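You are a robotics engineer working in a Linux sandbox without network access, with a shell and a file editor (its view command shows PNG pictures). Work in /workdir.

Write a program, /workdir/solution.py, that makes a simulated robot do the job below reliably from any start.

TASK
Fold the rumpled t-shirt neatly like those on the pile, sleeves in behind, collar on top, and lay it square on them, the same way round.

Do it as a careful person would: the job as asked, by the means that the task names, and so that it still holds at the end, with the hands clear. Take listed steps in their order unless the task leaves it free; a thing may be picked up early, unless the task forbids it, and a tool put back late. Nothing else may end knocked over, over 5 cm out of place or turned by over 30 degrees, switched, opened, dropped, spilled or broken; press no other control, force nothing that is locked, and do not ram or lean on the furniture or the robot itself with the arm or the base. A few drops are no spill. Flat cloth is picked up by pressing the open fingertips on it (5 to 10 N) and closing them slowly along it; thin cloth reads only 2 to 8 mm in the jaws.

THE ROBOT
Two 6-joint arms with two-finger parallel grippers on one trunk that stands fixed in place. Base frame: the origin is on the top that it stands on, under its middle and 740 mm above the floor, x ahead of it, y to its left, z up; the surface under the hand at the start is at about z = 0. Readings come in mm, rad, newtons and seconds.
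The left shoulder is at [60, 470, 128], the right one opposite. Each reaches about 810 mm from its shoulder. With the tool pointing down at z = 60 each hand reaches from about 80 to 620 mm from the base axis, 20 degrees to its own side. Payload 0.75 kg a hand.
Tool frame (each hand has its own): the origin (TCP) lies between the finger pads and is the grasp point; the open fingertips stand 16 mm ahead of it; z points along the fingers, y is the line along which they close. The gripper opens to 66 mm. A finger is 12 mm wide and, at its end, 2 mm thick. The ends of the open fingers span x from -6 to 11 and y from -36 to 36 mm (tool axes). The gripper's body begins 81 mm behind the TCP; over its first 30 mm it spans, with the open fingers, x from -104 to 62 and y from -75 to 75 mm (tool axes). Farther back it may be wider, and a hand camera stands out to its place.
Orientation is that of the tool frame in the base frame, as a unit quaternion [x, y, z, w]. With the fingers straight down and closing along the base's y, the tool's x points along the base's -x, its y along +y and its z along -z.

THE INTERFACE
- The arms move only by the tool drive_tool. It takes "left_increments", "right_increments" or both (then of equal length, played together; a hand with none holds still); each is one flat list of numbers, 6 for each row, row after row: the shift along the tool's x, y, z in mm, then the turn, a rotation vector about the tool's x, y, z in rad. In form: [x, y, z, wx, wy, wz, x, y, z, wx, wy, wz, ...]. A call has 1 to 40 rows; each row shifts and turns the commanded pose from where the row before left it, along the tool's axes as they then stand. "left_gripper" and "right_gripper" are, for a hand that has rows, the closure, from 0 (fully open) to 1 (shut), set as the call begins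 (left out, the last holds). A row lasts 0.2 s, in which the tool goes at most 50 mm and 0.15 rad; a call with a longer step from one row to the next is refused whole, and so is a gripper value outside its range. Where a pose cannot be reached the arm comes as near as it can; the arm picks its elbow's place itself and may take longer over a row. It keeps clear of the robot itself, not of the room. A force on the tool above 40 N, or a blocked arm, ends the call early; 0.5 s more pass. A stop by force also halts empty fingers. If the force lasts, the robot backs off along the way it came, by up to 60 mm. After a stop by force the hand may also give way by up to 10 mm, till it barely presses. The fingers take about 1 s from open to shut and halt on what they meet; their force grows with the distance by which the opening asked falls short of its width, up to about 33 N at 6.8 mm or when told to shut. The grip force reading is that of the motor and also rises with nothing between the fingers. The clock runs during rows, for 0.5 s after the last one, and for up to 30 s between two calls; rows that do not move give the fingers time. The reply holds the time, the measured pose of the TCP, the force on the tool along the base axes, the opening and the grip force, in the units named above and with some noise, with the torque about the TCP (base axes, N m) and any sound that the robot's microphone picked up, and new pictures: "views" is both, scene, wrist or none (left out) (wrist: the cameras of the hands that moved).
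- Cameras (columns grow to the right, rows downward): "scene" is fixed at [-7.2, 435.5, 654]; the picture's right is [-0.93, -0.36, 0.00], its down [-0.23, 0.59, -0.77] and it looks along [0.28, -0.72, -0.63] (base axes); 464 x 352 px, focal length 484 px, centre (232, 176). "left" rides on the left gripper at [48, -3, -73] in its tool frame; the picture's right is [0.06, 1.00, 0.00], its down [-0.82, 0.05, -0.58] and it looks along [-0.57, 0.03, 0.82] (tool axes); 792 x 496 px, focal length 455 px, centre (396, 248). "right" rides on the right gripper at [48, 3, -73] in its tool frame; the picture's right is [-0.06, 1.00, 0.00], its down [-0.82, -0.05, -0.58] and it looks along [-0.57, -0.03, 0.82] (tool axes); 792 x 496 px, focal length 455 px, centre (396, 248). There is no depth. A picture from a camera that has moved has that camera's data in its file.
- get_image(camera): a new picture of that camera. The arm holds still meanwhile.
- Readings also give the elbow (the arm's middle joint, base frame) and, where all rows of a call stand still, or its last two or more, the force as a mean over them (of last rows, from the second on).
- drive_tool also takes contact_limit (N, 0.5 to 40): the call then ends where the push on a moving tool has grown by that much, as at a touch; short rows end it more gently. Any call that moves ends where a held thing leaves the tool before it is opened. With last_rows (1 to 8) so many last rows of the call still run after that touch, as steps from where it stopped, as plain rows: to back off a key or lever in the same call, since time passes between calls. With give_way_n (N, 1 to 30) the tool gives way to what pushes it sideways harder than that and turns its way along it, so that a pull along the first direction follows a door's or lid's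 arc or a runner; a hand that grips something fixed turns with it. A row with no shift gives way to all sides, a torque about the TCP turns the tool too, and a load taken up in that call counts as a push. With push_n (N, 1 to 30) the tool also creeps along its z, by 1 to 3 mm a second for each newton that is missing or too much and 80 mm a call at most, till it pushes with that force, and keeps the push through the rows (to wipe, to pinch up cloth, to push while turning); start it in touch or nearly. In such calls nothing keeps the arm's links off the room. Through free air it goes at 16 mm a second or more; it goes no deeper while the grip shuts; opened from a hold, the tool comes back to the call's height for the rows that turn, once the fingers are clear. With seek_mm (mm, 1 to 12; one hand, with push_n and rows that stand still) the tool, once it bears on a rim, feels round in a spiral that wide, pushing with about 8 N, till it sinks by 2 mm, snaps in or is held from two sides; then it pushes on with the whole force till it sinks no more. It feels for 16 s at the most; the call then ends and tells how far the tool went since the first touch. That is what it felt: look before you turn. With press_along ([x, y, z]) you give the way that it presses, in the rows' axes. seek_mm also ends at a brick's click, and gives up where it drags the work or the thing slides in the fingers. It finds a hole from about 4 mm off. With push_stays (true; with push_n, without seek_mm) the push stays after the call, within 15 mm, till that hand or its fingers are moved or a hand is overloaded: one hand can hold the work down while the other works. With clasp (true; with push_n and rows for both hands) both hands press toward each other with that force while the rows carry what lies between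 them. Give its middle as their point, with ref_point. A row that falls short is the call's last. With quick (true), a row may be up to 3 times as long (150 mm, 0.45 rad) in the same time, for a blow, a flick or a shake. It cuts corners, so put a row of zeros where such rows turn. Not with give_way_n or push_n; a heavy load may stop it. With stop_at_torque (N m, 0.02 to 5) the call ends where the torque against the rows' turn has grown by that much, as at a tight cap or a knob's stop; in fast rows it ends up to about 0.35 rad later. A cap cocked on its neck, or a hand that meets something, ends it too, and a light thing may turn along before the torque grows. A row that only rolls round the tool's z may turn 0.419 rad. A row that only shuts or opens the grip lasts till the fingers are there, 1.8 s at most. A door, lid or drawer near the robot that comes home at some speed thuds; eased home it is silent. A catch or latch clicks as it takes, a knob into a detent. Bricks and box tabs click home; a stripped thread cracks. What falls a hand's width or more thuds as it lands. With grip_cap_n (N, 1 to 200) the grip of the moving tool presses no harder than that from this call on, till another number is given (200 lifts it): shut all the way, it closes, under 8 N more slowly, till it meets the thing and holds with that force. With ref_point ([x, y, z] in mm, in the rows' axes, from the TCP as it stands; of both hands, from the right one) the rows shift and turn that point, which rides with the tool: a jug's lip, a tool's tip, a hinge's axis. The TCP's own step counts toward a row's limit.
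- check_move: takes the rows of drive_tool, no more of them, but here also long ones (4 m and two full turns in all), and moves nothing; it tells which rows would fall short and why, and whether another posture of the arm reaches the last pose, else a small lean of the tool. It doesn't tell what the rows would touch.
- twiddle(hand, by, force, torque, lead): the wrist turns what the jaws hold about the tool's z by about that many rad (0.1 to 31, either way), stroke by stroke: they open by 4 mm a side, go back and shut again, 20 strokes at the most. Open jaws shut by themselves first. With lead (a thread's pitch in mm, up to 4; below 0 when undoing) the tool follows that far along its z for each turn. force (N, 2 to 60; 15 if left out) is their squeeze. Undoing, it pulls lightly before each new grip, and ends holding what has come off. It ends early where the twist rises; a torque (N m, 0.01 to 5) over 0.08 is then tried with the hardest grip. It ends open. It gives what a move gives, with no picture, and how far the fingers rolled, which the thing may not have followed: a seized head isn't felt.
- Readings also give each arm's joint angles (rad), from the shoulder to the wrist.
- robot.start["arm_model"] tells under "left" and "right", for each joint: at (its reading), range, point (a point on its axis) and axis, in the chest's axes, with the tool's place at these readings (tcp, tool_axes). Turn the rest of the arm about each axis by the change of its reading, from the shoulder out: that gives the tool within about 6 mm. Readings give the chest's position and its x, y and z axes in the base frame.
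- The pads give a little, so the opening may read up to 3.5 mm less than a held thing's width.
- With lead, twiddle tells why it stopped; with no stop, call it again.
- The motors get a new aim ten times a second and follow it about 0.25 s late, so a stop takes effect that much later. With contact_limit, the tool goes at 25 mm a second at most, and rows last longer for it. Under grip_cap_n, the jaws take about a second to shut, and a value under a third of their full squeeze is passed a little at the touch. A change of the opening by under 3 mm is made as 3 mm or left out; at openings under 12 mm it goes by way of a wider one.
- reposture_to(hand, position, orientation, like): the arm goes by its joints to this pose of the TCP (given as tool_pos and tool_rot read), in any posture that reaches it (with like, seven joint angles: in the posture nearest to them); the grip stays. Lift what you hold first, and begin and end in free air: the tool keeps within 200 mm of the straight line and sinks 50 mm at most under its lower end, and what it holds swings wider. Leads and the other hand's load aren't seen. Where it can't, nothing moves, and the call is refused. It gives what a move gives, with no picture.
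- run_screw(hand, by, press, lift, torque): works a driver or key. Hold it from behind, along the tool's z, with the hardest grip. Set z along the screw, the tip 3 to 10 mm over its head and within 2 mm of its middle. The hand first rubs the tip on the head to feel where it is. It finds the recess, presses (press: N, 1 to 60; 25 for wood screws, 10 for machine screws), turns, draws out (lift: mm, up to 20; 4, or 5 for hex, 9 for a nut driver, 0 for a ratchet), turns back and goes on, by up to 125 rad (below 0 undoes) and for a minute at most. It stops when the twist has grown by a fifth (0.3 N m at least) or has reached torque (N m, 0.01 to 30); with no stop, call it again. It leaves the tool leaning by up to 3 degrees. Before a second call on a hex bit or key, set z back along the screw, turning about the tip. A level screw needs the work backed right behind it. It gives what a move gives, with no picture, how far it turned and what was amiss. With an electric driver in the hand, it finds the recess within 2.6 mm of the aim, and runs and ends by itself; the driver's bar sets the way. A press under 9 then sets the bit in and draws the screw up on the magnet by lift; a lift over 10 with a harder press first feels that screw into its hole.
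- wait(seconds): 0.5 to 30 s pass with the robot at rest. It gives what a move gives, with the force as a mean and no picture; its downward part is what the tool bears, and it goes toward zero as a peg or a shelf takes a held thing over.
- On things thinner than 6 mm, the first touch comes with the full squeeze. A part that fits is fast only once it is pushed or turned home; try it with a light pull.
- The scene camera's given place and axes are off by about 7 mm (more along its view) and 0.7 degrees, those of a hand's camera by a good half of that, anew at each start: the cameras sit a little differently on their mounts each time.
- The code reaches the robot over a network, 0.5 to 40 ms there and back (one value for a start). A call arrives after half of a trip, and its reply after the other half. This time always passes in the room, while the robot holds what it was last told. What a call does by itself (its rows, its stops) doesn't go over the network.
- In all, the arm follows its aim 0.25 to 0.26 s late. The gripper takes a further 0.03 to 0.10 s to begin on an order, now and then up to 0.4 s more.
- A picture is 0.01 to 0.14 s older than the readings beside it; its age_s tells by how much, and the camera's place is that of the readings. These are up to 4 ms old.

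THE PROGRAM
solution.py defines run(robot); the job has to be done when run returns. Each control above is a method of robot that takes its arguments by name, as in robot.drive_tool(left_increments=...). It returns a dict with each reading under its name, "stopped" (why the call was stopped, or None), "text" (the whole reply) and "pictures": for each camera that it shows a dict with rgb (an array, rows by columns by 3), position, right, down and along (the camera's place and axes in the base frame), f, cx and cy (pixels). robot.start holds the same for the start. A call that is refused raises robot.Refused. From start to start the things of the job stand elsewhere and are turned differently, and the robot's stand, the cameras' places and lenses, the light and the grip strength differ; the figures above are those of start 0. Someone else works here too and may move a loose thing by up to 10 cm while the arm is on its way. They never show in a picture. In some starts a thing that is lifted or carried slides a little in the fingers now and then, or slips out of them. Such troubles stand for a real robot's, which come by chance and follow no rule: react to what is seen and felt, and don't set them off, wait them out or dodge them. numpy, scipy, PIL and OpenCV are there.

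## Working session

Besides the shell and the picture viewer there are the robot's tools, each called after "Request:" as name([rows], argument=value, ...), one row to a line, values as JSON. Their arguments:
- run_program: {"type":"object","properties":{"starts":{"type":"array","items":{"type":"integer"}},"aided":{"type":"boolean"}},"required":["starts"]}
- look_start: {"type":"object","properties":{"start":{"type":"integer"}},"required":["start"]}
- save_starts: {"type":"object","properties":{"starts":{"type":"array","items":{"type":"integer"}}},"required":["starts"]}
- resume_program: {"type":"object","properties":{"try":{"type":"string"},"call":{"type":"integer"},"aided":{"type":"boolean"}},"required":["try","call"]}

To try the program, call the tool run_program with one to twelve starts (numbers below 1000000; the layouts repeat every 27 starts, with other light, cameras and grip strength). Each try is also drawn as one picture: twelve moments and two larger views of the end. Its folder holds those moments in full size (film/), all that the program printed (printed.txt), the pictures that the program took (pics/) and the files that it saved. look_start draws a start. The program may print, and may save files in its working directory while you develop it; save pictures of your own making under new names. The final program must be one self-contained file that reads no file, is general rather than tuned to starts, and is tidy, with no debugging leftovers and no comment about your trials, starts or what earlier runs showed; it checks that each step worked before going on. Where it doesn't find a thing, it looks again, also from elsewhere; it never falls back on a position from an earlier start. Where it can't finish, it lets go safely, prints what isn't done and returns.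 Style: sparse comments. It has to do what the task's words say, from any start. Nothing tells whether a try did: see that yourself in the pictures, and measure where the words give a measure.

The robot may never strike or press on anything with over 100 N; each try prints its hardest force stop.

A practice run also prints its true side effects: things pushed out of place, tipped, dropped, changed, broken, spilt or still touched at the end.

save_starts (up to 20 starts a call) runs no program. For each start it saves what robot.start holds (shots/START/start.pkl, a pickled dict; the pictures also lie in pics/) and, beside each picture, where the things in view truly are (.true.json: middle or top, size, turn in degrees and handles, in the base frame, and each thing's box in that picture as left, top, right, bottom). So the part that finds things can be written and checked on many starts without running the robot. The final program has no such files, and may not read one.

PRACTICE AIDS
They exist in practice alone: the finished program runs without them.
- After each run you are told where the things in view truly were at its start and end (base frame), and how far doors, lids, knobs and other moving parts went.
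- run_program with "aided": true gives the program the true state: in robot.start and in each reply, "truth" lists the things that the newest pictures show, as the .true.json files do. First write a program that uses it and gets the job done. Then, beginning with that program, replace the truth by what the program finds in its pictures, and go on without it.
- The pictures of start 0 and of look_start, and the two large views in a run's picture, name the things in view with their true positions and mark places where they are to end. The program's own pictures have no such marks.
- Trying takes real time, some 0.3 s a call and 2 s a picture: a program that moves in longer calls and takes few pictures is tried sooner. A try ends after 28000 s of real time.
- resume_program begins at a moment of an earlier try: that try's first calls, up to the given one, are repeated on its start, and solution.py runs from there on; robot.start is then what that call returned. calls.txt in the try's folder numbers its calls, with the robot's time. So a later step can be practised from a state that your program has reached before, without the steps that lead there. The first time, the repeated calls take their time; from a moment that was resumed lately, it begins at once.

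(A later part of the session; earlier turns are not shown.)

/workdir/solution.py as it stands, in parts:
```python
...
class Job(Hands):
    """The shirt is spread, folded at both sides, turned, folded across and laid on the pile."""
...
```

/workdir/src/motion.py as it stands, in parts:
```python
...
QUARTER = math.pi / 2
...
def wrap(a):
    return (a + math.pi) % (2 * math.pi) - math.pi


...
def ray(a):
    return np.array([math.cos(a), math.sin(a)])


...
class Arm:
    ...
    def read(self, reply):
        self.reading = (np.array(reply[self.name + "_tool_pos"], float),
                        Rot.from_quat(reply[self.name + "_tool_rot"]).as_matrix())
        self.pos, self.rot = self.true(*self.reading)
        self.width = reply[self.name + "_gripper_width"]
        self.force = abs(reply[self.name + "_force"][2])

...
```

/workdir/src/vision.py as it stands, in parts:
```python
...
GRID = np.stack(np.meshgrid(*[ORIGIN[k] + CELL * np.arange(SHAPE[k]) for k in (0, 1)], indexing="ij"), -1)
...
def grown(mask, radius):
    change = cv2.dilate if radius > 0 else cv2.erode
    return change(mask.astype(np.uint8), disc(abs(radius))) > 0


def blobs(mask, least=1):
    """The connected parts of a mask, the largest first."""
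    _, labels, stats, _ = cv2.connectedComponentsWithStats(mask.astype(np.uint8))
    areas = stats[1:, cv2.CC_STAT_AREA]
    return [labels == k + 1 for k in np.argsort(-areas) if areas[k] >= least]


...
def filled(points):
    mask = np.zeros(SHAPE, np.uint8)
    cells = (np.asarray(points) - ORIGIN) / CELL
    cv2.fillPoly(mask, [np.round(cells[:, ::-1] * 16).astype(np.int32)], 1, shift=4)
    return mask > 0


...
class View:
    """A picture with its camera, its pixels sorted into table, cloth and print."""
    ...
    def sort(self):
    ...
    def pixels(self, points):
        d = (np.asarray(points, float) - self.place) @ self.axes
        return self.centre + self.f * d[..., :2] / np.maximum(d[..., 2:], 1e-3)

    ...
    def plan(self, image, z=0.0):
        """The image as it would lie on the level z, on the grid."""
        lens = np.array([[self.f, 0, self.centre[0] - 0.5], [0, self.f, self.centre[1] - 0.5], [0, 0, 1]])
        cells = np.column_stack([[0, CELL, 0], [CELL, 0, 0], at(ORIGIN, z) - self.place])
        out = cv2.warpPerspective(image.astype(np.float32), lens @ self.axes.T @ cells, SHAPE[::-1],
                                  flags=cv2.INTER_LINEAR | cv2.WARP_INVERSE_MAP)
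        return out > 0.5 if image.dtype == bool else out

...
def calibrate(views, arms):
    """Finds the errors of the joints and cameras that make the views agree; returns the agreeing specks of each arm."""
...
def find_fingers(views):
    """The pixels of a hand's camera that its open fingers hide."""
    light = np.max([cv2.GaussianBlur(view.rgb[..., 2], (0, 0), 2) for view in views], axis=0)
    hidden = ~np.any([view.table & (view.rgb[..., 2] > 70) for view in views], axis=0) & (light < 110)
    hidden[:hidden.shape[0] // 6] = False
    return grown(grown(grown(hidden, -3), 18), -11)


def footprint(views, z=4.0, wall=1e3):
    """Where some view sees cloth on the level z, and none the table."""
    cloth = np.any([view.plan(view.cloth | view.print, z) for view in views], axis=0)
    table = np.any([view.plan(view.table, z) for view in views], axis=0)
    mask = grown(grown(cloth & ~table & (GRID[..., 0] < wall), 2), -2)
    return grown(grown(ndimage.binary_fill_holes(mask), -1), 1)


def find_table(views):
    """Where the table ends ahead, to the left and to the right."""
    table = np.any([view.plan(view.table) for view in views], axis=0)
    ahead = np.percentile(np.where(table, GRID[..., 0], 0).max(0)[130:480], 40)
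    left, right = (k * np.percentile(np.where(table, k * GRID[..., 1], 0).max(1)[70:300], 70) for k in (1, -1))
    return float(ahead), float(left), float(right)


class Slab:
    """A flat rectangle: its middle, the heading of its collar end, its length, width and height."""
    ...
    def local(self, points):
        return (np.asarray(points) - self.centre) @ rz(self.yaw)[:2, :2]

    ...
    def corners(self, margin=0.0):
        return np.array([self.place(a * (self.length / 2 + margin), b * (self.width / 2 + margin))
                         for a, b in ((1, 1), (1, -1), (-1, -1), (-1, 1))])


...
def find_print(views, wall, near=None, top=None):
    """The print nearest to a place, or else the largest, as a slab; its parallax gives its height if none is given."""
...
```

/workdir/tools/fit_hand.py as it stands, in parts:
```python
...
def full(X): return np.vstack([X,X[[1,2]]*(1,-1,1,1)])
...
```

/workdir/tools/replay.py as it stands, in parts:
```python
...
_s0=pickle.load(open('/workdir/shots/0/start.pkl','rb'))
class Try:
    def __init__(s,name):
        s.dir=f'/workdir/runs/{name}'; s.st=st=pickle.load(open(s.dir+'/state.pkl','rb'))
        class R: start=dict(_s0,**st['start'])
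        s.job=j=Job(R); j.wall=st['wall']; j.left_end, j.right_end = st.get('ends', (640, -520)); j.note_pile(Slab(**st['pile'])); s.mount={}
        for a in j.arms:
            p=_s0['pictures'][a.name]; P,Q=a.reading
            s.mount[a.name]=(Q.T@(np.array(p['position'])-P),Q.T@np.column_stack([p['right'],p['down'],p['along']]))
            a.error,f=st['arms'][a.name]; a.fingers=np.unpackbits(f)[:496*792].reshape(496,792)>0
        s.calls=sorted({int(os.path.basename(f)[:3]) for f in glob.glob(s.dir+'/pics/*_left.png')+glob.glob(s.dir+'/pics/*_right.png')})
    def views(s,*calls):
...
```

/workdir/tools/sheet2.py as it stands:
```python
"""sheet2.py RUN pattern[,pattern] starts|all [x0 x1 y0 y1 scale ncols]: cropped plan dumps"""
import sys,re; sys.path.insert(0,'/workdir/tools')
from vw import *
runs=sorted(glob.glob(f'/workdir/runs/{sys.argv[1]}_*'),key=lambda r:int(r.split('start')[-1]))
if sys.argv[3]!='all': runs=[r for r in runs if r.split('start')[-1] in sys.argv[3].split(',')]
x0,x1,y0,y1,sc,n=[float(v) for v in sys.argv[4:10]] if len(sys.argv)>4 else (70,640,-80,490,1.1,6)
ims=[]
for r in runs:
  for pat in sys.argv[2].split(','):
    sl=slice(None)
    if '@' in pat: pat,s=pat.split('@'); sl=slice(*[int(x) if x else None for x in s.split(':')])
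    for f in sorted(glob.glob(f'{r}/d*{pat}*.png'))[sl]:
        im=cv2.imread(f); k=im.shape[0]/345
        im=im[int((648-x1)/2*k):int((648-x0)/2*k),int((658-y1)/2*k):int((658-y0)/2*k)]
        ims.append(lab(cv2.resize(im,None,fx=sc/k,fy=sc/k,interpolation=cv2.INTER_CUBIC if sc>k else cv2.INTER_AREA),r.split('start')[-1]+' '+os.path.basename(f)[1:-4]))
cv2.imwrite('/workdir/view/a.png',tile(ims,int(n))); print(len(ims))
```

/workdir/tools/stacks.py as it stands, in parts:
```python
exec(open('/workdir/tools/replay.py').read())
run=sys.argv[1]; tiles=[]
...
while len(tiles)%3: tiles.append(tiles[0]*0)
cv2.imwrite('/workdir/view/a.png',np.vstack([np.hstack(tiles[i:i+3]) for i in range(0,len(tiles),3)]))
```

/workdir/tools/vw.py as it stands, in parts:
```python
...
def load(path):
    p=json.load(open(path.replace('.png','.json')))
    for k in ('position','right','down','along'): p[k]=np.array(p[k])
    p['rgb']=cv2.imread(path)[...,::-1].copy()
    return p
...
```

Request:
run_program(starts=[136,137,138,139,140,141,142,143,144,145,146,147])

```text
start 136: the program ran to its end; ended at 266 s after 111 calls; force stops 0; side effects: none; picture: runs/043_start136/film.png
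truly, at the start (base frame, mm): orange t-shirt middle [255.0, 135.0, 26.0], its own corners (two of the hem, then the upper outer ends) [[274.0, 131.0, 1.0], [232.0, 183.0, 1.0], [205.0, 216.0, 5.0], [331.0, 72.0, 1.0]], the middle of its top edge [239.0, 249.0, 1.0], 24% lying open; folded orange t-shirt middle [188.0, -196.0, 31.0], turned -75.0 degrees; folded orange t-shirt middle [202.0, -195.0, 10.0], turned -78.0 degrees
truly, at the end (base frame, mm): orange t-shirt middle [174.0, -204.0, 56.0], its own corners (two of the hem, then the upper outer ends) [[242.0, -147.0, 50.0], [247.0, -237.0, 51.0], [168.0, -228.0, 47.0], [139.0, -153.0, 52.0]], the middle of its top edge [290.0, -162.0, 44.0], 30% lying open
The shirt lies folded on the pile.

start 137: the program ran to its end; ended at 257 s after 110 calls; force stops 0; side effects: none; picture: runs/043_start137/film.png
truly, at the start (base frame, mm): orange t-shirt middle [234.0, 22.0, 26.0], its own corners (two of the hem, then the upper outer ends) [[249.0, 9.0, 1.0], [236.0, 75.0, 1.0], [228.0, 116.0, 5.0], [271.0, -69.0, 1.0]], the middle of its top edge [273.0, 130.0, 1.0], 24% lying open; folded orange t-shirt middle [249.0, -203.0, 31.0], turned -67.0 degrees; folded orange t-shirt middle [262.0, -207.0, 10.0], turned -69.0 degrees
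truly, at the end (base frame, mm): orange t-shirt middle [237.0, -214.0, 56.0], its own corners (two of the hem, then the upper outer ends) [[293.0, -156.0, 57.0], [315.0, -211.0, 54.0], [255.0, -193.0, 49.0], [221.0, -214.0, 47.0]], the middle of its top edge [348.0, -173.0, 43.0], 29% lying open
The shirt lies folded on the pile.

start 138: the program ran to its end; ended at 525 s after 228 calls; force stops 0; side effects: none; picture: runs/043_start138/film.png
truly, at the start (base frame, mm): orange t-shirt middle [169.0, 112.0, 26.0], its own corners (two of the hem, then the upper outer ends) [[187.0, 109.0, 1.0], [141.0, 158.0, 1.0], [112.0, 188.0, 5.0], [250.0, 55.0, 1.0]], the middle of its top edge [143.0, 224.0, 1.0], 24% lying open; folded orange t-shirt middle [217.0, -230.0, 31.0], turned -111.0 degrees; folded orange t-shirt middle [223.0, -238.0, 10.0], turned -114.0 degrees
truly, at the end (base frame, mm): orange t-shirt middle [199.0, -223.0, 58.0], its own corners (two of the hem, then the upper outer ends) [[280.0, -220.0, 54.0], [254.0, -278.0, 55.0], [227.0, -218.0, 52.0], [189.0, -190.0, 60.0]], the middle of its top edge [313.0, -262.0, 43.0], 28% lying open
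The shirt lies folded on the pile.

start 139: the program ran to its end; ended at 250 s after 110 calls; force stops 0; side effects: none; picture: runs/043_start139/film.png
truly, at the start (base frame, mm): orange t-shirt middle [295.0, 59.0, 26.0], its own corners (two of the hem, then the upper outer ends) [[313.0, 56.0, 1.0], [270.0, 107.0, 1.0], [243.0, 139.0, 5.0], [372.0, -2.0, 1.0]], the middle of its top edge [275.0, 173.0, 1.0], 24% lying open; folded orange t-shirt middle [215.0, -231.0, 31.0], turned -69.0 degrees; folded orange t-shirt middle [228.0, -233.0, 10.0], turned -72.0 degrees
truly, at the end (base frame, mm): orange t-shirt middle [204.0, -237.0, 56.0], its own corners (two of the hem, then the upper outer ends) [[259.0, -166.0, 56.0], [285.0, -240.0, 50.0], [231.0, -181.0, 57.0], [162.0, -238.0, 51.0]], the middle of its top edge [317.0, -203.0, 43.0], 28% lying open
The shirt lies folded on the pile.

start 140: the program ran to its end; ended at 263 s after 111 calls; force stops 0; side effects: none; picture: runs/043_start140/film.png
truly, at the start (base frame, mm): orange t-shirt middle [170.0, -52.0, 26.0], its own corners (two of the hem, then the upper outer ends) [[186.0, -62.0, 1.0], [164.0, 1.0, 1.0], [149.0, 41.0, 5.0], [221.0, -137.0, 1.0]], the middle of its top edge [192.0, 61.0, 1.0], 24% lying open; folded orange t-shirt middle [281.0, -337.0, 31.0], turned -88.0 degrees; folded orange t-shirt middle [292.0, -344.0, 10.0], turned -91.0 degrees
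truly, at the end (base frame, mm): orange t-shirt middle [270.0, -330.0, 56.0], its own corners (two of the hem, then the upper outer ends) [[343.0, -291.0, 56.0], [350.0, -343.0, 53.0], [299.0, -302.0, 56.0], [239.0, -316.0, 56.0]], the middle of its top edge [387.0, -311.0, 43.0], 29% lying open; folded orange t-shirt middle [282.0, -325.0, 31.0], turned -84.0 degrees; folded orange t-shirt middle [295.0, -329.0, 10.0], turned -87.0 degrees
The shirt lies folded on the pile.

start 141: the program ran to its end; ended at 255 s after 110 calls; force stops 0; side effects: none; picture: runs/043_start141/film.png
truly, at the start (base frame, mm): orange t-shirt middle [178.0, 59.0, 26.0], its own corners (two of the hem, then the upper outer ends) [[195.0, 51.0, 1.0], [166.0, 112.0, 1.0], [148.0, 149.0, 5.0], [237.0, -20.0, 1.0]], the middle of its top edge [188.0, 174.0, 1.0], 24% lying open; folded orange t-shirt middle [234.0, -166.0, 31.0], turned -61.0 degrees; folded orange t-shirt middle [246.0, -171.0, 10.0], turned -63.0 degrees
truly, at the end (base frame, mm): orange t-shirt middle [222.0, -166.0, 57.0], its own corners (two of the hem, then the upper outer ends) [[264.0, -84.0, 50.0], [298.0, -169.0, 51.0], [207.0, -164.0, 47.0], [174.0, -149.0, 57.0]], the middle of its top edge [335.0, -119.0, 43.0], 29% lying open
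The shirt lies folded on the pile.

start 142: the program ran to its end; ended at 233 s after 99 calls; force stops 0; side effects: none; picture: runs/043_start142/film.png
truly, at the start (base frame, mm): orange t-shirt middle [254.0, 144.0, 26.0], its own corners (two of the hem, then the upper outer ends) [[272.0, 139.0, 1.0], [235.0, 194.0, 1.0], [212.0, 229.0, 5.0], [324.0, 74.0, 1.0]], the middle of its top edge [248.0, 259.0, 1.0], 24% lying open; folded orange t-shirt middle [122.0, -178.0, 31.0], turned -83.0 degrees; folded orange t-shirt middle [135.0, -180.0, 10.0], turned -85.0 degrees
truly, at the end (base frame, mm): orange t-shirt middle [111.0, -184.0, 58.0], its own corners (two of the hem, then the upper outer ends) [[179.0, -121.0, 46.0], [182.0, -201.0, 52.0], [112.0, -195.0, 56.0], [79.0, -163.0, 54.0]], the middle of its top edge [231.0, -172.0, 43.0], 29% lying open
The shirt lies folded on the pile.

start 143: the program ran to its end; ended at 281 s after 121 calls; force stops 0; side effects: none; picture: runs/043_start143/film.png
truly, at the start (base frame, mm): orange t-shirt middle [265.0, 38.0, 26.0], its own corners (two of the hem, then the upper outer ends) [[284.0, 34.0, 1.0], [242.0, 86.0, 1.0], [216.0, 119.0, 5.0], [340.0, -26.0, 1.0]], the middle of its top edge [250.0, 152.0, 1.0], 24% lying open; folded orange t-shirt middle [308.0, -294.0, 31.0], turned -119.0 degrees; folded orange t-shirt middle [312.0, -301.0, 10.0], turned -121.0 degrees
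truly, at the end (base frame, mm): orange t-shirt middle [290.0, -289.0, 58.0], its own corners (two of the hem, then the upper outer ends) [[377.0, -287.0, 63.0], [353.0, -339.0, 54.0], [359.0, -277.0, 64.0], [274.0, -259.0, 59.0]], the middle of its top edge [390.0, -334.0, 43.0], 27% lying open; folded orange t-shirt middle [310.0, -286.0, 31.0], turned -117.0 degrees; folded orange t-shirt middle [313.0, -294.0, 10.0], turned -120.0 degrees
The shirt lies folded on the pile.

start 144: the program ran to its end; ended at 304 s after 132 calls; force stops 0; side effects: none; picture: runs/043_start144/film.png
truly, at the start (base frame, mm): orange t-shirt middle [248.0, -20.0, 26.0], its own corners (two of the hem, then the upper outer ends) [[265.0, -29.0, 1.0], [239.0, 33.0, 1.0], [222.0, 72.0, 5.0], [303.0, -102.0, 1.0]], the middle of its top edge [264.0, 94.0, 1.0], 24% lying open; folded orange t-shirt middle [144.0, -256.0, 31.0], turned -93.0 degrees
truly, at the end (base frame, mm): orange t-shirt middle [137.0, -259.0, 56.0], its own corners (two of the hem, then the upper outer ends) [[215.0, -218.0, 52.0], [207.0, -293.0, 48.0], [167.0, -243.0, 48.0], [103.0, -230.0, 50.0]], the middle of its top edge [250.0, -261.0, 44.0], 29% lying open
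The shirt lies folded on the pile.

start 145: the program ran to its end; ended at 254 s after 110 calls; force stops 0; side effects: none; picture: runs/043_start145/film.png
truly, at the start (base frame, mm): orange t-shirt middle [263.0, 116.0, 26.0], its own corners (two of the hem, then the upper outer ends) [[280.0, 109.0, 1.0], [248.0, 167.0, 1.0], [227.0, 204.0, 5.0], [327.0, 40.0, 1.0]], the middle of its top edge [266.0, 231.0, 1.0], 24% lying open; folded orange t-shirt middle [270.0, -272.0, 31.0], turned -71.0 degrees; folded orange t-shirt middle [283.0, -273.0, 10.0], turned -74.0 degrees
truly, at the end (base frame, mm): orange t-shirt middle [259.0, -285.0, 56.0], its own corners (two of the hem, then the upper outer ends) [[313.0, -225.0, 53.0], [343.0, -275.0, 51.0], [286.0, -254.0, 47.0], [217.0, -266.0, 61.0]], the middle of its top edge [378.0, -246.0, 43.0], 29% lying open; folded orange t-shirt middle [270.0, -272.0, 31.0], turned -71.0 degrees; folded orange t-shirt middle [283.0, -273.0, 10.0], turned -74.0 degrees
The shirt lies folded on the pile.

start 146: the program ran to its end; ended at 408 s after 168 calls; force stops 0; side effects: none; picture: runs/043_start146/film.png
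truly, at the start (base frame, mm): orange t-shirt middle [241.0, -20.0, 26.0], its own corners (two of the hem, then the upper outer ends) [[255.0, -32.0, 1.0], [244.0, 34.0, 1.0], [237.0, 75.0, 5.0], [276.0, -112.0, 1.0]], the middle of its top edge [283.0, 88.0, 1.0], 24% lying open; folded orange t-shirt middle [295.0, -307.0, 31.0], turned -81.0 degrees; folded orange t-shirt middle [309.0, -307.0, 10.0], turned -83.0 degrees
truly, at the end (base frame, mm): orange t-shirt middle [279.0, -309.0, 57.0], its own corners (two of the hem, then the upper outer ends) [[359.0, -273.0, 51.0], [359.0, -331.0, 49.0], [312.0, -269.0, 58.0], [256.0, -323.0, 46.0]], the middle of its top edge [391.0, -280.0, 43.0], 28% lying open; folded orange t-shirt middle [295.0, -305.0, 31.0], turned -80.0 degrees; folded orange t-shirt middle [309.0, -305.0, 10.0], turned -83.0 degrees
The shirt lies folded on the pile.

start 147: the program ran to its end; ended at 255 s after 110 calls; force stops 0; side effects: none; picture: runs/043_start147/film.png
truly, at the start (base frame, mm): orange t-shirt middle [173.0, 64.0, 26.0], its own corners (two of the hem, then the upper outer ends) [[187.0, 51.0, 1.0], [178.0, 118.0, 1.0], [172.0, 159.0, 5.0], [205.0, -29.0, 1.0]], the middle of its top edge [218.0, 170.0, 1.0], 24% lying open; folded orange t-shirt middle [210.0, -279.0, 31.0], turned -101.0 degrees; folded orange t-shirt middle [219.0, -293.0, 10.0], turned -103.0 degrees
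truly, at the end (base frame, mm): orange t-shirt middle [195.0, -278.0, 56.0], its own corners (two of the hem, then the upper outer ends) [[284.0, -266.0, 53.0], [266.0, -314.0, 50.0], [179.0, -291.0, 54.0], [166.0, -228.0, 54.0]], the middle of its top edge [315.0, -295.0, 44.0], 28% lying open; folded orange t-shirt middle [211.0, -276.0, 31.0], turned -100.0 degrees
The shirt lies folded on the pile.
```

```bash
cd /workdir && head -20 runs/043_start136/calls.txt; cat runs/043_start136/printed.txt; ls runs/043_start136 runs/043_start136/film; ls runs/043_start136/pics | grep png | tr '\n' ' '; cat runs/043_start136/pics/000_left.json; cat tools/vw.py | head -30
```

```text
1 0.8 s reposture_to
2 1.5 s reposture_to
3 4.5 s drive_tool
4 6.5 s drive_tool
5 7.8 s drive_tool
6 9.4 s drive_tool
7 10.8 s drive_tool
8 14.6 s drive_tool
9 16.2 s drive_tool
10 22.8 s drive_tool
11 23.8 s drive_tool
12 24.8 s drive_tool
13 26.3 s drive_tool
14 27.2 s drive_tool
15 29.4 s drive_tool
16 37.6 s drive_tool
17 39.3 s drive_tool
18 42.7 s drive_tool
19 43.7 s drive_tool
20 45.2 s drive_tool
The shirt lies folded on the pile.
runs/043_start136:
calls.txt
film
film.png
pics
printed.txt
solution.py

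runs/043_start136/film:
00_0s.png
01_23s.png
02_38s.png
03_57s.png
04_75s.png
05_97s.png
06_110s.png
07_133s.png
08_162s.png
09_195s.png
10_222s.png
11_266s.png
000_left.png 000_right.png 000_scene.png 004_left.png 004_right.png 006_left.png 006_right.png 007_left.png 007_right.png 009_left.png 009_right.png 011_left.png 011_right.png 022_right.png 037_left.png 037_right.png 052_left.png 052_right.png 067_left.png 067_right.png 069_left.png 069_right.png 083_left.png 083_right.png 096_left.png 096_right.png 108_left.png 108_right.png 123_left.png 123_right.png 124_left.png 124_right.png 139_left.png 139_right.png {"position": [182.6, 345.9, 433.3], "right": [-0.06, 0.9982, 0.0053], "down": [0.8195, 0.0462, 0.5712], "along": [0.57, 0.0386, -0.8208], "f": 454.9, "cx": 396.0, "cy": 248.0, "age_s": 0.022}import numpy as np, cv2, json, pickle, glob, os
def load(path):
    p=json.load(open(path.replace('.png','.json')))
    for k in ('position','right','down','along'): p[k]=np.array(p[k])
    p['rgb']=cv2.imread(path)[...,::-1].copy()
    return p
def project(p,P):
    d=np.asarray(P,float)-p['position']; z=d@p['along']
    return np.stack([p['cx']+p['f']*(d@p['right'])/z,p['cy']+p['f']*(d@p['down'])/z],-1),z
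def top(p,z=0,xr=(-100,700),yr=(-650,750),s=2.,grid=True):
    X,Y=np.meshgrid(np.arange(xr[1],xr[0],-s),np.arange(yr[1],yr[0],-s),indexing='ij')
    uv,d=project(p,np.stack([X,Y,np.full_like(X,z)],-1)); uv[d<1]=-9
    im=cv2.remap(p['rgb'][...,::-1],uv[...,0].astype('f4')-.5,uv[...,1].astype('f4')-.5,cv2.INTER_CUBIC)
    if grid:
        for x in range(int(np.ceil(xr[0]/100))*100,int(xr[1]),100):
            for y in range(int(np.ceil(yr[0]/100))*100,int(yr[1]),100):
                cv2.drawMarker(im,(int((yr[1]-y)/s),int((xr[1]-x)/s)),(255,255,255) if x and y else (0,255,255),0,5)
    return im
def tile(ims,n):
    ims=list(ims)
    h=max(i.shape[0] for i in ims); w=max(i.shape[1] for i in ims)
    ims=[cv2.copyMakeBorder(i,0,h-i.shape[0]+2,0,w-i.shape[1]+2,0) for i in ims]
    while len(ims)%n: ims.append(ims[0]*0)
    return np.vstack([np.hstack(ims[i:i+n]) for i in range(0,len(ims),n)])
def lab(im,t):
    im=np.ascontiguousarray(im); cv2.putText(im,str(t),(5,18),0,0.55,(0,255,255),2); return im
```

```bash
cd /workdir && cat > tools/judge.py <<'EOF'
"""judge.py RUN 'start:x,y,yaw ...' : end pictures in the true pile's frame, with the outline's overhang"""
exec(open('/workdir/tools/replay.py').read())
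from multiprocessing import Pool
class Bare(Try):
    def __init__(s,name):
        s.dir=f'/workdir/runs/{name}'
        class R: start=_s0
        s.job=j=Job(R); s.mount={}
        for a in j.arms:
            p=_s0['pictures'][a.name]; P,Q=a.reading
            s.mount[a.name]=(Q.T@(np.array(p['position'])-P),Q.T@np.column_stack([p['right'],p['down'],p['along']]))
        s.calls=sorted({int(os.path.basename(f)[:3]) for f in glob.glob(s.dir+'/pics/*_left.png')+glob.glob(s.dir+'/pics/*_right.png')})
        v=s.views(*s.calls[1:6])
        for a in j.arms: a.fingers=find_fingers([w for w in v if w.arm is a])
        for w in v: w.sort()
        s.agree=calibrate([View(load(s.dir+'/pics/000_scene.png'))]+v,j.arms); j.wall=find_table(v)[0]
def one(e):
    k,t=e.split(':'); x,y,w=map(float,t.split(',')); T=Bare(f'{sys.argv[1]}_start{k}'); P=Slab((x,y),np.radians(w+90),229,189)
    v=T.views(T.calls[-1]); row=[]; n=330; a=(np.arange(n)-n/2)*0.95; G=P.centre+(-a[:,None,None])*ray(P.yaw)+(-a[None,:,None])*ray(P.yaw+QUARTER)
    m=footprint(v,56,T.job.wall)&filled(P.corners(60)); m=blobs(grown(grown(m,-1),1))[0]; L=P.local(GRID[m]); lo,hi=L.min(0)-1,L.max(0)+1
    pr=find_print(v,T.job.wall,P.centre)
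    for w in v:
        px=w.pixels(np.concatenate([G,np.full((n,n,1),58.0)],-1)).astype(np.float32)
        im=np.ascontiguousarray(cv2.remap(w.rgb,px[...,0]-.5,px[...,1]-.5,cv2.INTER_LINEAR)[...,::-1])
        cv2.polylines(im,[np.round(n/2-P.local(P.corners())[:,::-1]/0.95).astype(np.int32)],True,(255,255,255),1); row.append(im)
    t=np.hstack(row); cv2.putText(t,k,(3,16),0,0.6,(0,255,255),2)
    return t,f'{k} size {hi[0]-lo[0]:.0f} x {hi[1]-lo[1]:.0f}  beyond the pile: collar {hi[0]-114.5:.0f} fold {-lo[0]-114.5:.0f} left {hi[1]-94.5:.0f} right {-lo[1]-94.5:.0f}  print {np.round(P.local(pr.centre))} turn {np.degrees(wrap(2*(pr.yaw-P.yaw))/2):.0f} top {pr.top}'
with Pool(3) as p: R=p.map(one,sys.argv[2].split())
tiles=[r[0] for r in R]; print('\n'.join(r[1] for r in R))
while len(tiles)%3: tiles.append(tiles[0]*0)
cv2.imwrite('/workdir/view/a.png',np.vstack([np.hstack(tiles[i:i+3]) for i in range(0,len(tiles),3)]))
EOF
OMP_NUM_THREADS=1 python3 tools/judge.py 043 "136:188,-196,-75 137:249,-203,-67 138:217,-230,-111 139:215,-231,-69 140:282,-325,-84 141:234,-166,-61 142:122,-178,-83 143:310,-286,-117 144:144,-256,-93 145:270,-272,-71 146:295,-305,-80 147:211,-276,-100"
```

```text
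136 size 238 x 222  beyond the pile: collar 2 fold 7 left 9 right 24  print [-16.  -6.] turn -0 top 70.0
137 size 234 x 205  beyond the pile: collar -1 fold 6 left 1 right 16  print [-18. -18.] turn -2 top 70.0
138 size 233 x 196  beyond the pile: collar -9 fold 13 left -3 right 10  print [-32. -16.] turn 1 top 76.0
139 size 235 x 203  beyond the pile: collar 5 fold 1 left 10 right 5  print [-17. -10.] turn 2 top 73.0
140 size 234 x 205  beyond the pile: collar 2 fold 3 left 8 right 8  print [-18. -14.] turn 3 top 70.0
141 size 231 x 208  beyond the pile: collar 6 fold -4 left 11 right 8  print [-4. -6.] turn -4 top 73.0
142 size 234 x 213  beyond the pile: collar 7 fold -2 left 7 right 17  print [-15. -13.] turn 0 top 73.0
143 size 229 x 203  beyond the pile: collar -8 fold 9 left 1 right 13  print [-28. -27.] turn 3 top 76.0
144 size 225 x 221  beyond the pile: collar 4 fold -8 left 4 right 28  print [-10. -24.] turn 2 top 70.0
145 size 234 x 209  beyond the pile: collar 1 fold 4 left 2 right 18  print [-18. -22.] turn 3 top 70.0
146 size 235 x 201  beyond the pile: collar -4 fold 10 left 7 right 5  print [-29.  -9.] turn 1 top 70.0
147 size 236 x 205  beyond the pile: collar 2 fold 5 left 1 right 15  print [-23. -10.] turn 2 top 76.0
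```

View /workdir/view/a.png

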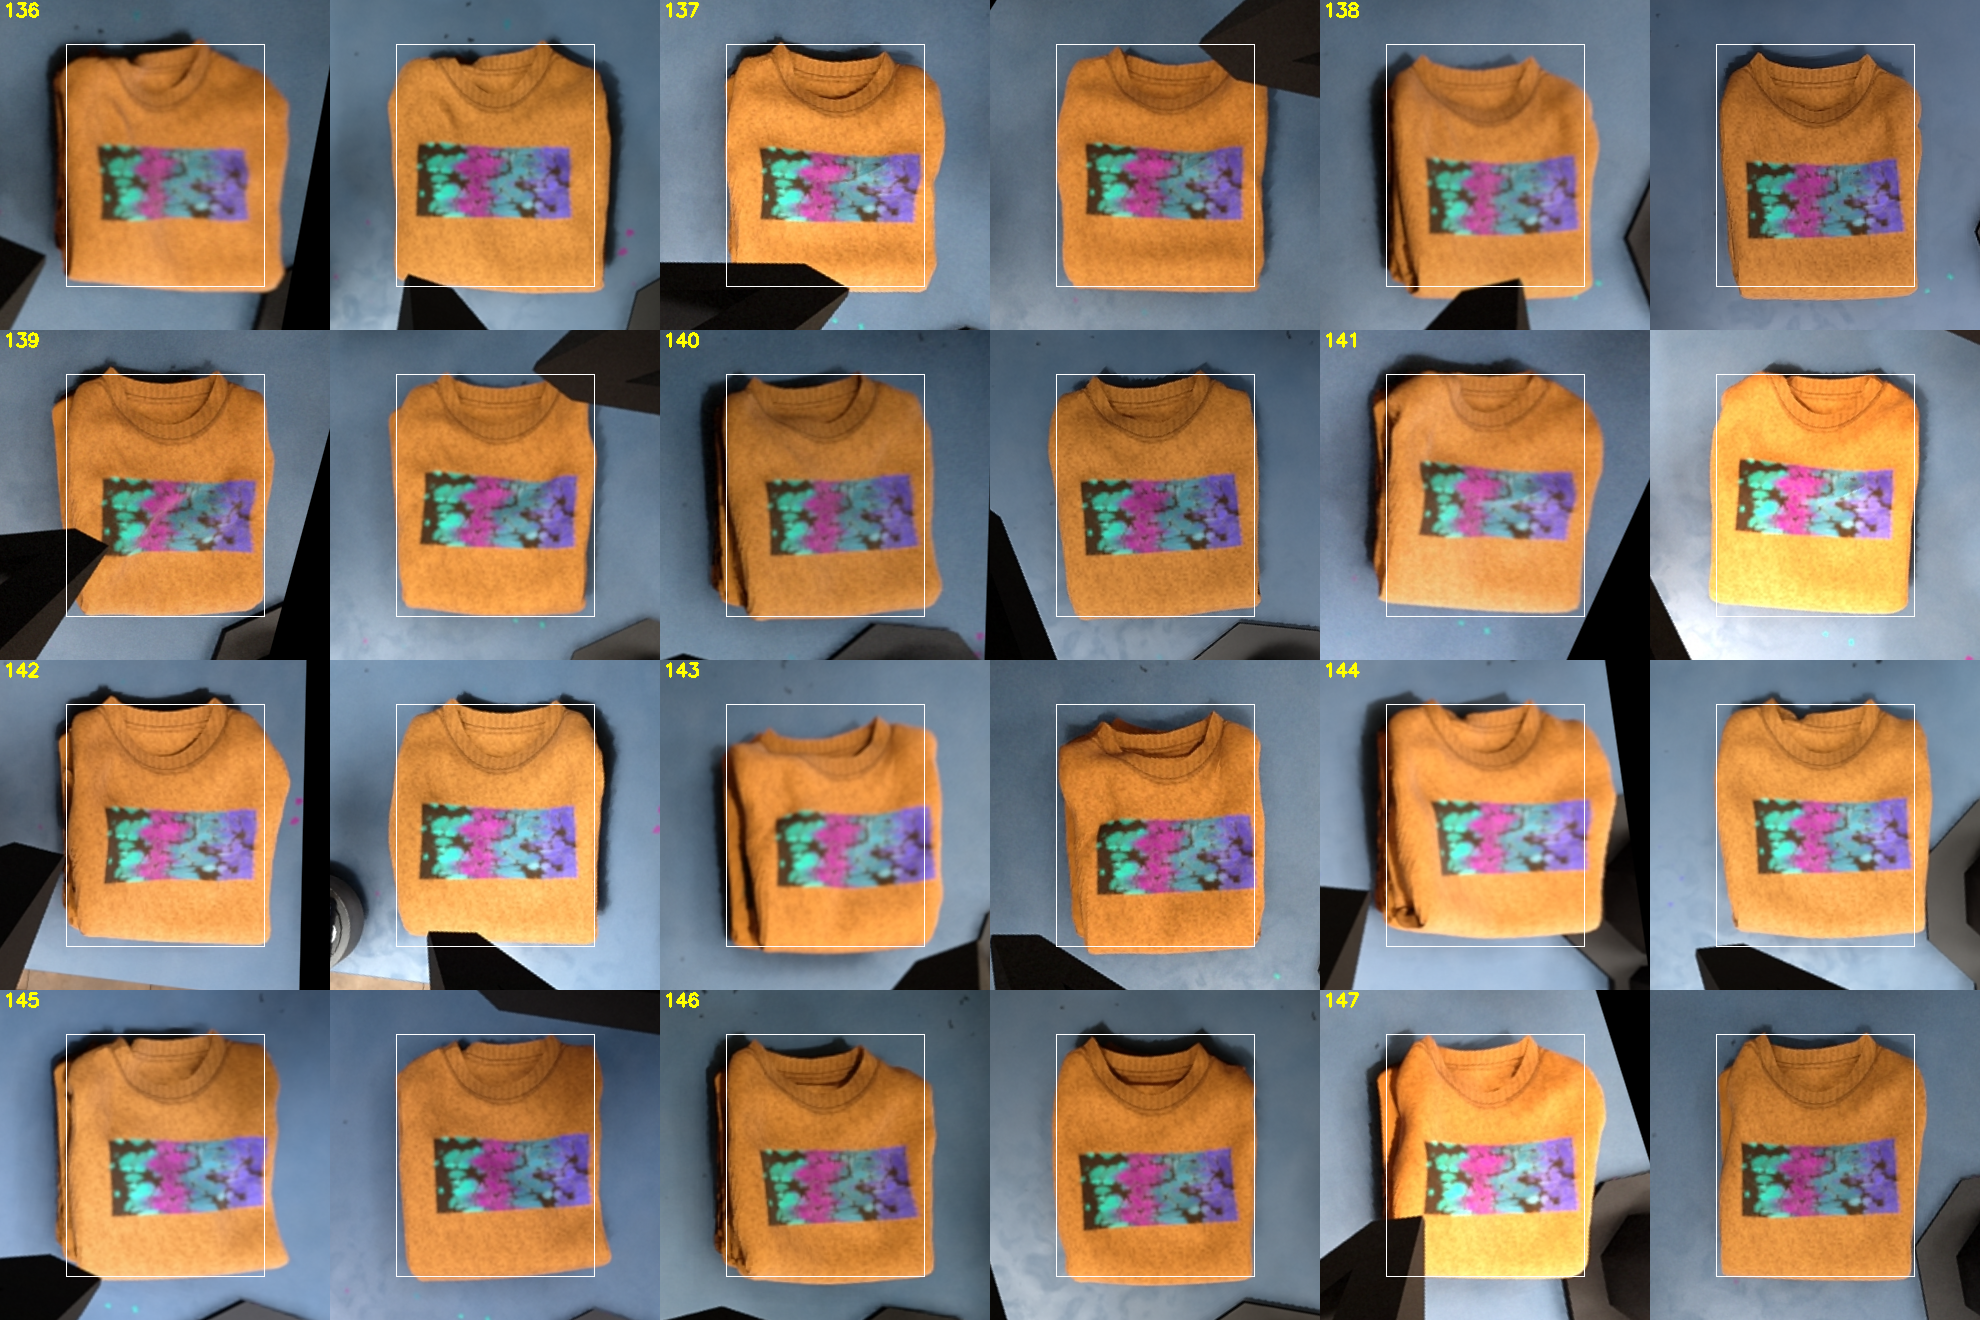

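```bash
cd /workdir && python3 - <<'EOF'
s=open('tools/judge.py').read()
s=s.replace("m=footprint(v,56,T.job.wall)&filled(P.corners(60));","m=footprint(v,56,T.job.wall)&filled(P.corners(60))&np.all([ndimage.binary_fill_holes(grown(grown(w.plan(w.cloth|w.print|w.arm.fingers,56)|filled(P.corners(-15)),2),-2)) for w in v],axis=0);")
open('tools/judge.py','w').write(s)
EOF
OMP_NUM_THREADS=1 python3 tools/judge.py 043 "136:188,-196,-75 137:249,-203,-67 138:217,-230,-111 139:215,-231,-69 140:282,-325,-84 141:234,-166,-61 142:122,-178,-83 143:310,-286,-117 144:144,-256,-93 145:270,-272,-71 146:295,-305,-80 147:211,-276,-100"; for s in 128 129; do sed -n '/lay from/,$p' runs/042_start$s/log.txt | grep -v truth | cut -c1-150 | head -22; done; for s in 124 125 126 127 128 129 130 131 132 133 134; do echo $s $(sed -n '/lay from/,$p' runs/042_start$s/log.txt | grep -E "\] (at|lay from|as held)" | cut -d']' -f2- | tr '\n' ' '); done
```

```text
136 size 235 x 214  beyond the pile: collar 0 fold 6 left 8 right 17  print [-16.  -6.] turn -0 top 70.0
137 size 232 x 204  beyond the pile: collar -2 fold 6 left -0 right 15  print [-18. -18.] turn -2 top 70.0
138 size 232 x 192  beyond the pile: collar -11 fold 13 left -4 right 7  print [-32. -16.] turn 1 top 76.0
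139 size 232 x 199  beyond the pile: collar 3 fold -0 left 7 right 3  print [-17. -10.] turn 2 top 73.0
140 size 234 x 198  beyond the pile: collar 1 fold 3 left 3 right 6  print [-18. -14.] turn 3 top 70.0
141 size 229 x 201  beyond the pile: collar 5 fold -5 left 6 right 6  print [-4. -6.] turn -4 top 73.0
142 size 231 x 205  beyond the pile: collar 4 fold -2 left 5 right 11  print [-15. -13.] turn 0 top 73.0
143 size 224 x 198  beyond the pile: collar -12 fold 7 left -1 right 10  print [-28. -27.] turn 3 top 76.0
144 size 222 x 207  beyond the pile: collar 2 fold -9 left 1 right 17  print [-10. -24.] turn 2 top 70.0
145 size 233 x 204  beyond the pile: collar -0 fold 4 left -0 right 16  print [-18. -22.] turn 3 top 70.0
146 size 232 x 196  beyond the pile: collar -6 fold 9 left 4 right 2  print [-29.  -9.] turn 1 top 70.0
147 size 231 x 199  beyond the pile: collar -0 fold 2 left -2 right 12  print [-23. -10.] turn 2 top 76.0
[227] lay from -85.48 to 41.81
[234]   #99 n25 L[540, 111, 96] w47.9 Fz-3.4 R[487, -31, 87] w47.9 Fz-2.8  
[235]   #100 n2 L[541, 109, 39] w47.9 Fz4.3 R[487, -32, 27] w47.9 Fz1.2  
[237]   #101 n5 L[543, 107, 26] w47.9 Fz10.7 R[490, -28, 20] w48.5 Fz12.4  
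[238]   #102 n2 L[543, 107, 26] w48.1 Fz12.1 R[490, -27, 21] w48.6 Fz12.0  
[238] touch [  1.  -1. -10.] [ 1.  1. -6.]
[240]   #103 n2 L[537, 93, 28] w7.5 Fz12.4 R[493, -22, 22] w6.6 Fz12.6  
[240] shut (array([ -5., -15.,  -8.]), 7.5) (array([ 4.,  6., -4.]), 6.6)
[240] as held -12.72 3.76
[241]   #104 n5 L[520, 105, 101] w6.5 Fz-2.4 R[464, -26, 79] w6.1 Fz-0.9  
[241] at [ -6.  -5. -32.] [ -2.   0. -36.]
[246]   #105 n20 L[166, -241, 255] w6.5 Fz-1.0 R[205, -386, 237] w6.0 Fz2.5  
[246] at [  3.   0. -14.] [ 4.  3. -9.]
[249]   #106 n11 L[266, -198, 68] w6.6 Fz3.5 R[314, -338, 68] w6.0 Fz3.7  
[249] at [ -5.   1. -24.] [-1.  2. -6.]
[250]   #107 n1 L[267, -198, 71] w39.1 Fz1.7 R[315, -338, 67] w40.0 Fz2.1  
[251]   #108 n3 L[258, -174, 153] w39.6 Fz-4.0 R[327, -365, 157] w40.0 Fz-6.4  
[257]   #111 n20 L[210, -4, 491] w65.6 Fz-5.1 R[152, -214, 494] w66.0 Fz-7.4  
[257] pile [ 245.87464339 -273.02740705] 0.4 220.0 180.0 37.0
[257] print [-13.74537875 -15.79767198] [-17.1907145  -16.81829907] 0.04 0.04 64.0 34.0
[257] check the shirt lies off the pile's middle [3.45 1.02] 22 
[257] check the shirt lies askew on the pile -0.0 0.2 
[276] lay from -90.85 to 37.24
[282]   #120 n24 L[532, 122, 92] w48.0 Fz-2.4 R[487, -37, 82] w48.0 Fz-3.1  
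[283]   #121 n2 L[532, 123, 31] w48.0 Fz0.1 R[489, -36, 26] w48.0 Fz2.5  
[285]   #122 n5 L[536, 119, 23] w48.0 Fz12.3 R[492, -33, 19] w48.3 Fz11.8  
[286]   #123 n2 L[536, 119, 23] w48.0 Fz14.0 R[492, -33, 19] w48.6 Fz14.3  
[286] touch [-1.  2. -7.] [ 1. -0. -3.]
[288]   #124 n2 L[532, 109, 25] w7.7 Fz14.8 R[493, -27, 20] w7.8 Fz12.0  
[288] shut (array([-5., -9., -6.]), 7.7) (array([ 2.,  6., -1.]), 7.8)
[288] as held -6.61 3.3
[289]   #125 n5 L[516, 120, 95] w6.2 Fz-0.5 R[470, -30, 77] w6.2 Fz-0.8  
[289] at [ -6.  -3. -30.] [ -0.  -0. -33.]
[294]   #126 n20 L[139, -214, 245] w6.2 Fz-5.2 R[176, -379, 248] w6.4 Fz2.7  
[294] at [  3.   3. -15.] [ 3.  3. -3.]
[297]   #127 n11 L[248, -181, 81] w6.1 Fz2.6 R[293, -342, 77] w6.4 Fz4.3  
[297] at [-4.  1. -4.] [-0.  1. -1.]
[299]   #128 n1 L[248, -178, 75] w40.2 Fz0.0 R[292, -339, 76] w40.3 Fz0.1  
[300]   #129 n3 L[238, -152, 149] w40.2 Fz-5.1 R[303, -373, 168] w40.3 Fz-4.7  
[307]   #132 n21 L[209, 0, 481] w65.9 Fz1.1 R[146, -212, 493] w65.9 Fz-4.5  
[307] pile [ 232.80034744 -269.70056929] 0.3 219.0 180.0 37.0
[307] print [-21.7353086  -14.84141372] [-22.68078369 -14.40549727] -0.02 -0.05 67.0 31.0
[307] check the shirt lies off the pile's middle [ 0.95 -0.44] 22 
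[307] check the shirt lies askew on the pile 0.02 0.2 
124 lay from -87.0 to 44.76 as held -9.65 3.2 at [ -7. -4. -26.] [ -5. 1. -34.] at [ 3. 2. -9.] [ 2. 3. -8.] at [-2. 0. 1.] [-2. 2. -4.]
125 lay from -86.47 to 41.83 as held -8.72 6.04 at [ -5. -3. -32.] [ 0. 1. -39.] at [ 2. 1. -13.] [ 5. 4. -8.] at [ -3. 1. -10.] [ 3. 2. -7.]
126 lay from -87.42 to 40.73 as held -7.04 2.46 at [ -5. -2. -28.] [ -6. 1. -29.] at [ -3. 3. -11.] [ 1. 0. -5.] at [ -9. 3. -11.] [-2. 0. -0.]
127 lay from -88.4 to 37.78 as held -10.52 4.97 at [ -4. -5. -34.] [ -4. 2. -33.] at [ 1. -0. -13.] [ 1. 4. -7.] at [-3. -3. -8.] [-3. 3. -3.]
128 lay from -85.48 to 41.81 as held -12.72 3.76 at [ -6. -5. -32.] [ -2. 0. -36.] at [ 3. 0. -14.] [ 4. 3. -9.] at [ -5. 1. -24.] [-1. 2. -6.]
129 lay from -90.85 to 37.24 as held -6.61 3.3 at [ -6. -3. -30.] [ -0. -0. -33.] at [ 3. 3. -15.] [ 3. 3. -3.] at [-4. 1. -4.] [-0. 1. -1.]
130 lay from -86.77 to 40.54 as held -6.75 4.96 at [ -6. -3. -27.] [ -1. -0. -29.] at [ 0. 3. -9.] [ 3. 3. -6.] at [-4. -1. -2.] [-0. 1. -2.]
131 lay from -63.83 to 40.7 as held -11.11 6.68 at [ -6. -4. -31.] [ -5. 4. -32.] at [ 2. -0. -11.] [ 1. 3. -8.] at [-2. -0. -3.] [-2. 2. -3.]
132 lay from -88.76 to 39.89 as held -8.53 5.18 at [ -8. -5. -30.] [ -1. 1. -33.] at [ 5. -1. -11.] [ 5. 2. -10.] at [ -3. 1. -13.] [ 2. 0. -2.]
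133 lay from -88.28 to 40.58 as held -8.28 2.19 at [ -4. -6. -31.] [ -8. -1. -31.] at [ 6. -3. -12.] [-4. 1. -4.] at [ 1. -2. -18.] [-6. -0. -1.]
134 lay from -87.98 to 40.29 as held -13.1 5.41 at [ -8. -5. -37.] [ -5. 2. -39.] at [ -3. -2. -12.] [ 2. 2. -12.] at [-8. -3. -7.] [-2. 4. -5.]
```

View /workdir/runs/043_start138/film.png

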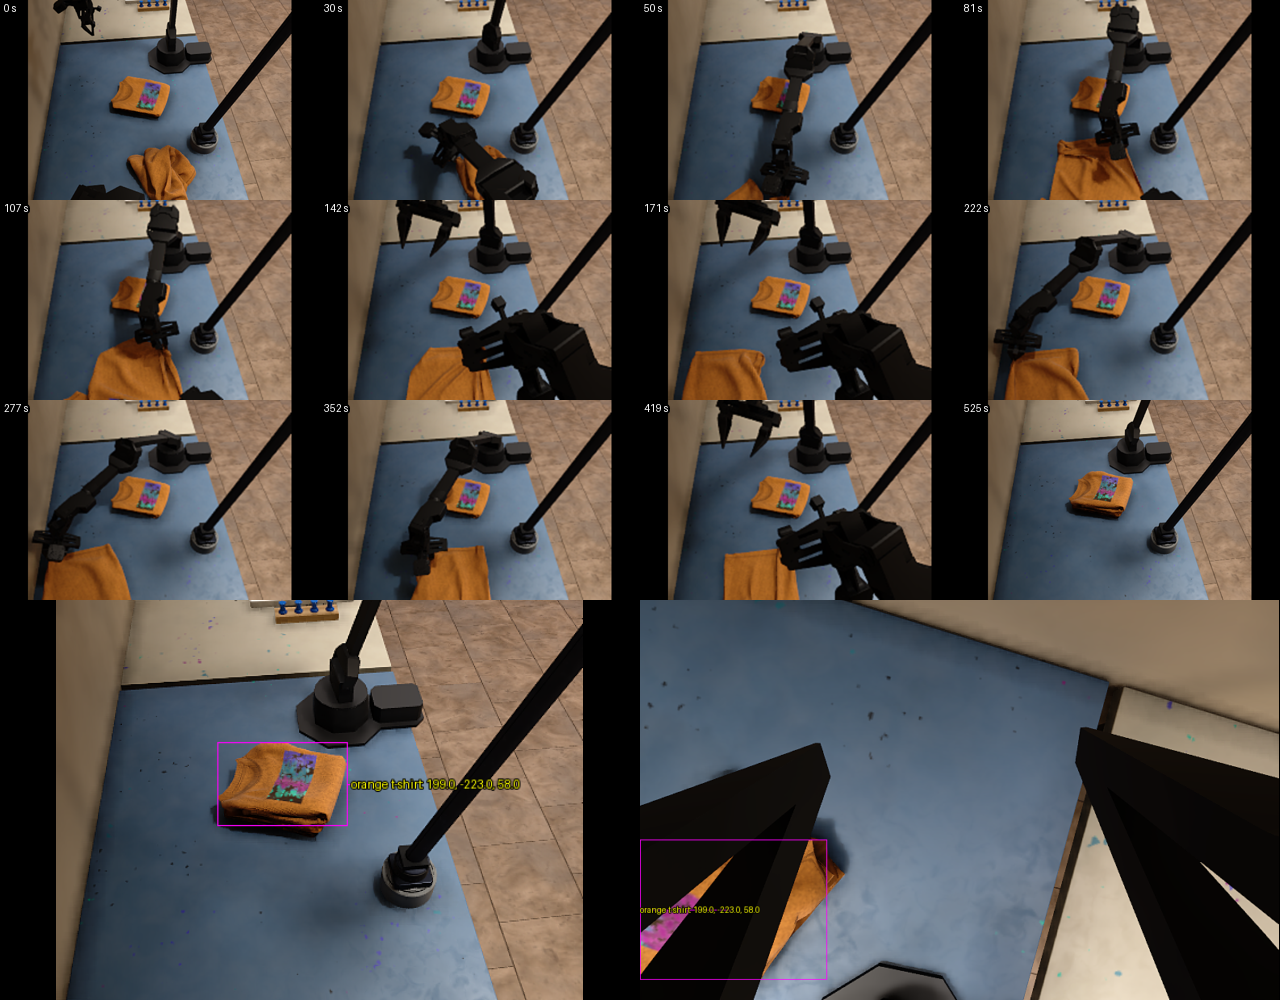

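```bash
cd /workdir && python3 tools/sheet2.py 042 strip all 200 460 -30 450 2.0 4; grep -h "^\[[0-9]*\] strip" runs/042_start*/log.txt | awk '{print $3,$4,$5}' | tr '\n' ';'
```

```text
12
421.28 172.1 1.59;429.41 178.19 2.83;421.77 172.02 1.57;428.28 173.09 2.83;425.28 174.14 1.59;427.81 177.86 2.83;426.79 172.08 1.58;428.41 172.46 2.81;425.04 170.24 1.59;427.59 172.82 2.83;424.87 171.46 1.62;426.57 171.5 2.83;428.9 177.12 1.6;426.85 175.95 2.8;426.92 170.12 1.59;428.36 171.53 2.81;425.59 172.08 1.58;426.11 175.93 2.82;426.87 177.28 1.6;426.42 180.06 2.81;434.06 172.01 1.57;432.6 173.73 2.8;427.19 178.21 1.59;427.44 181.66 2.78;
```

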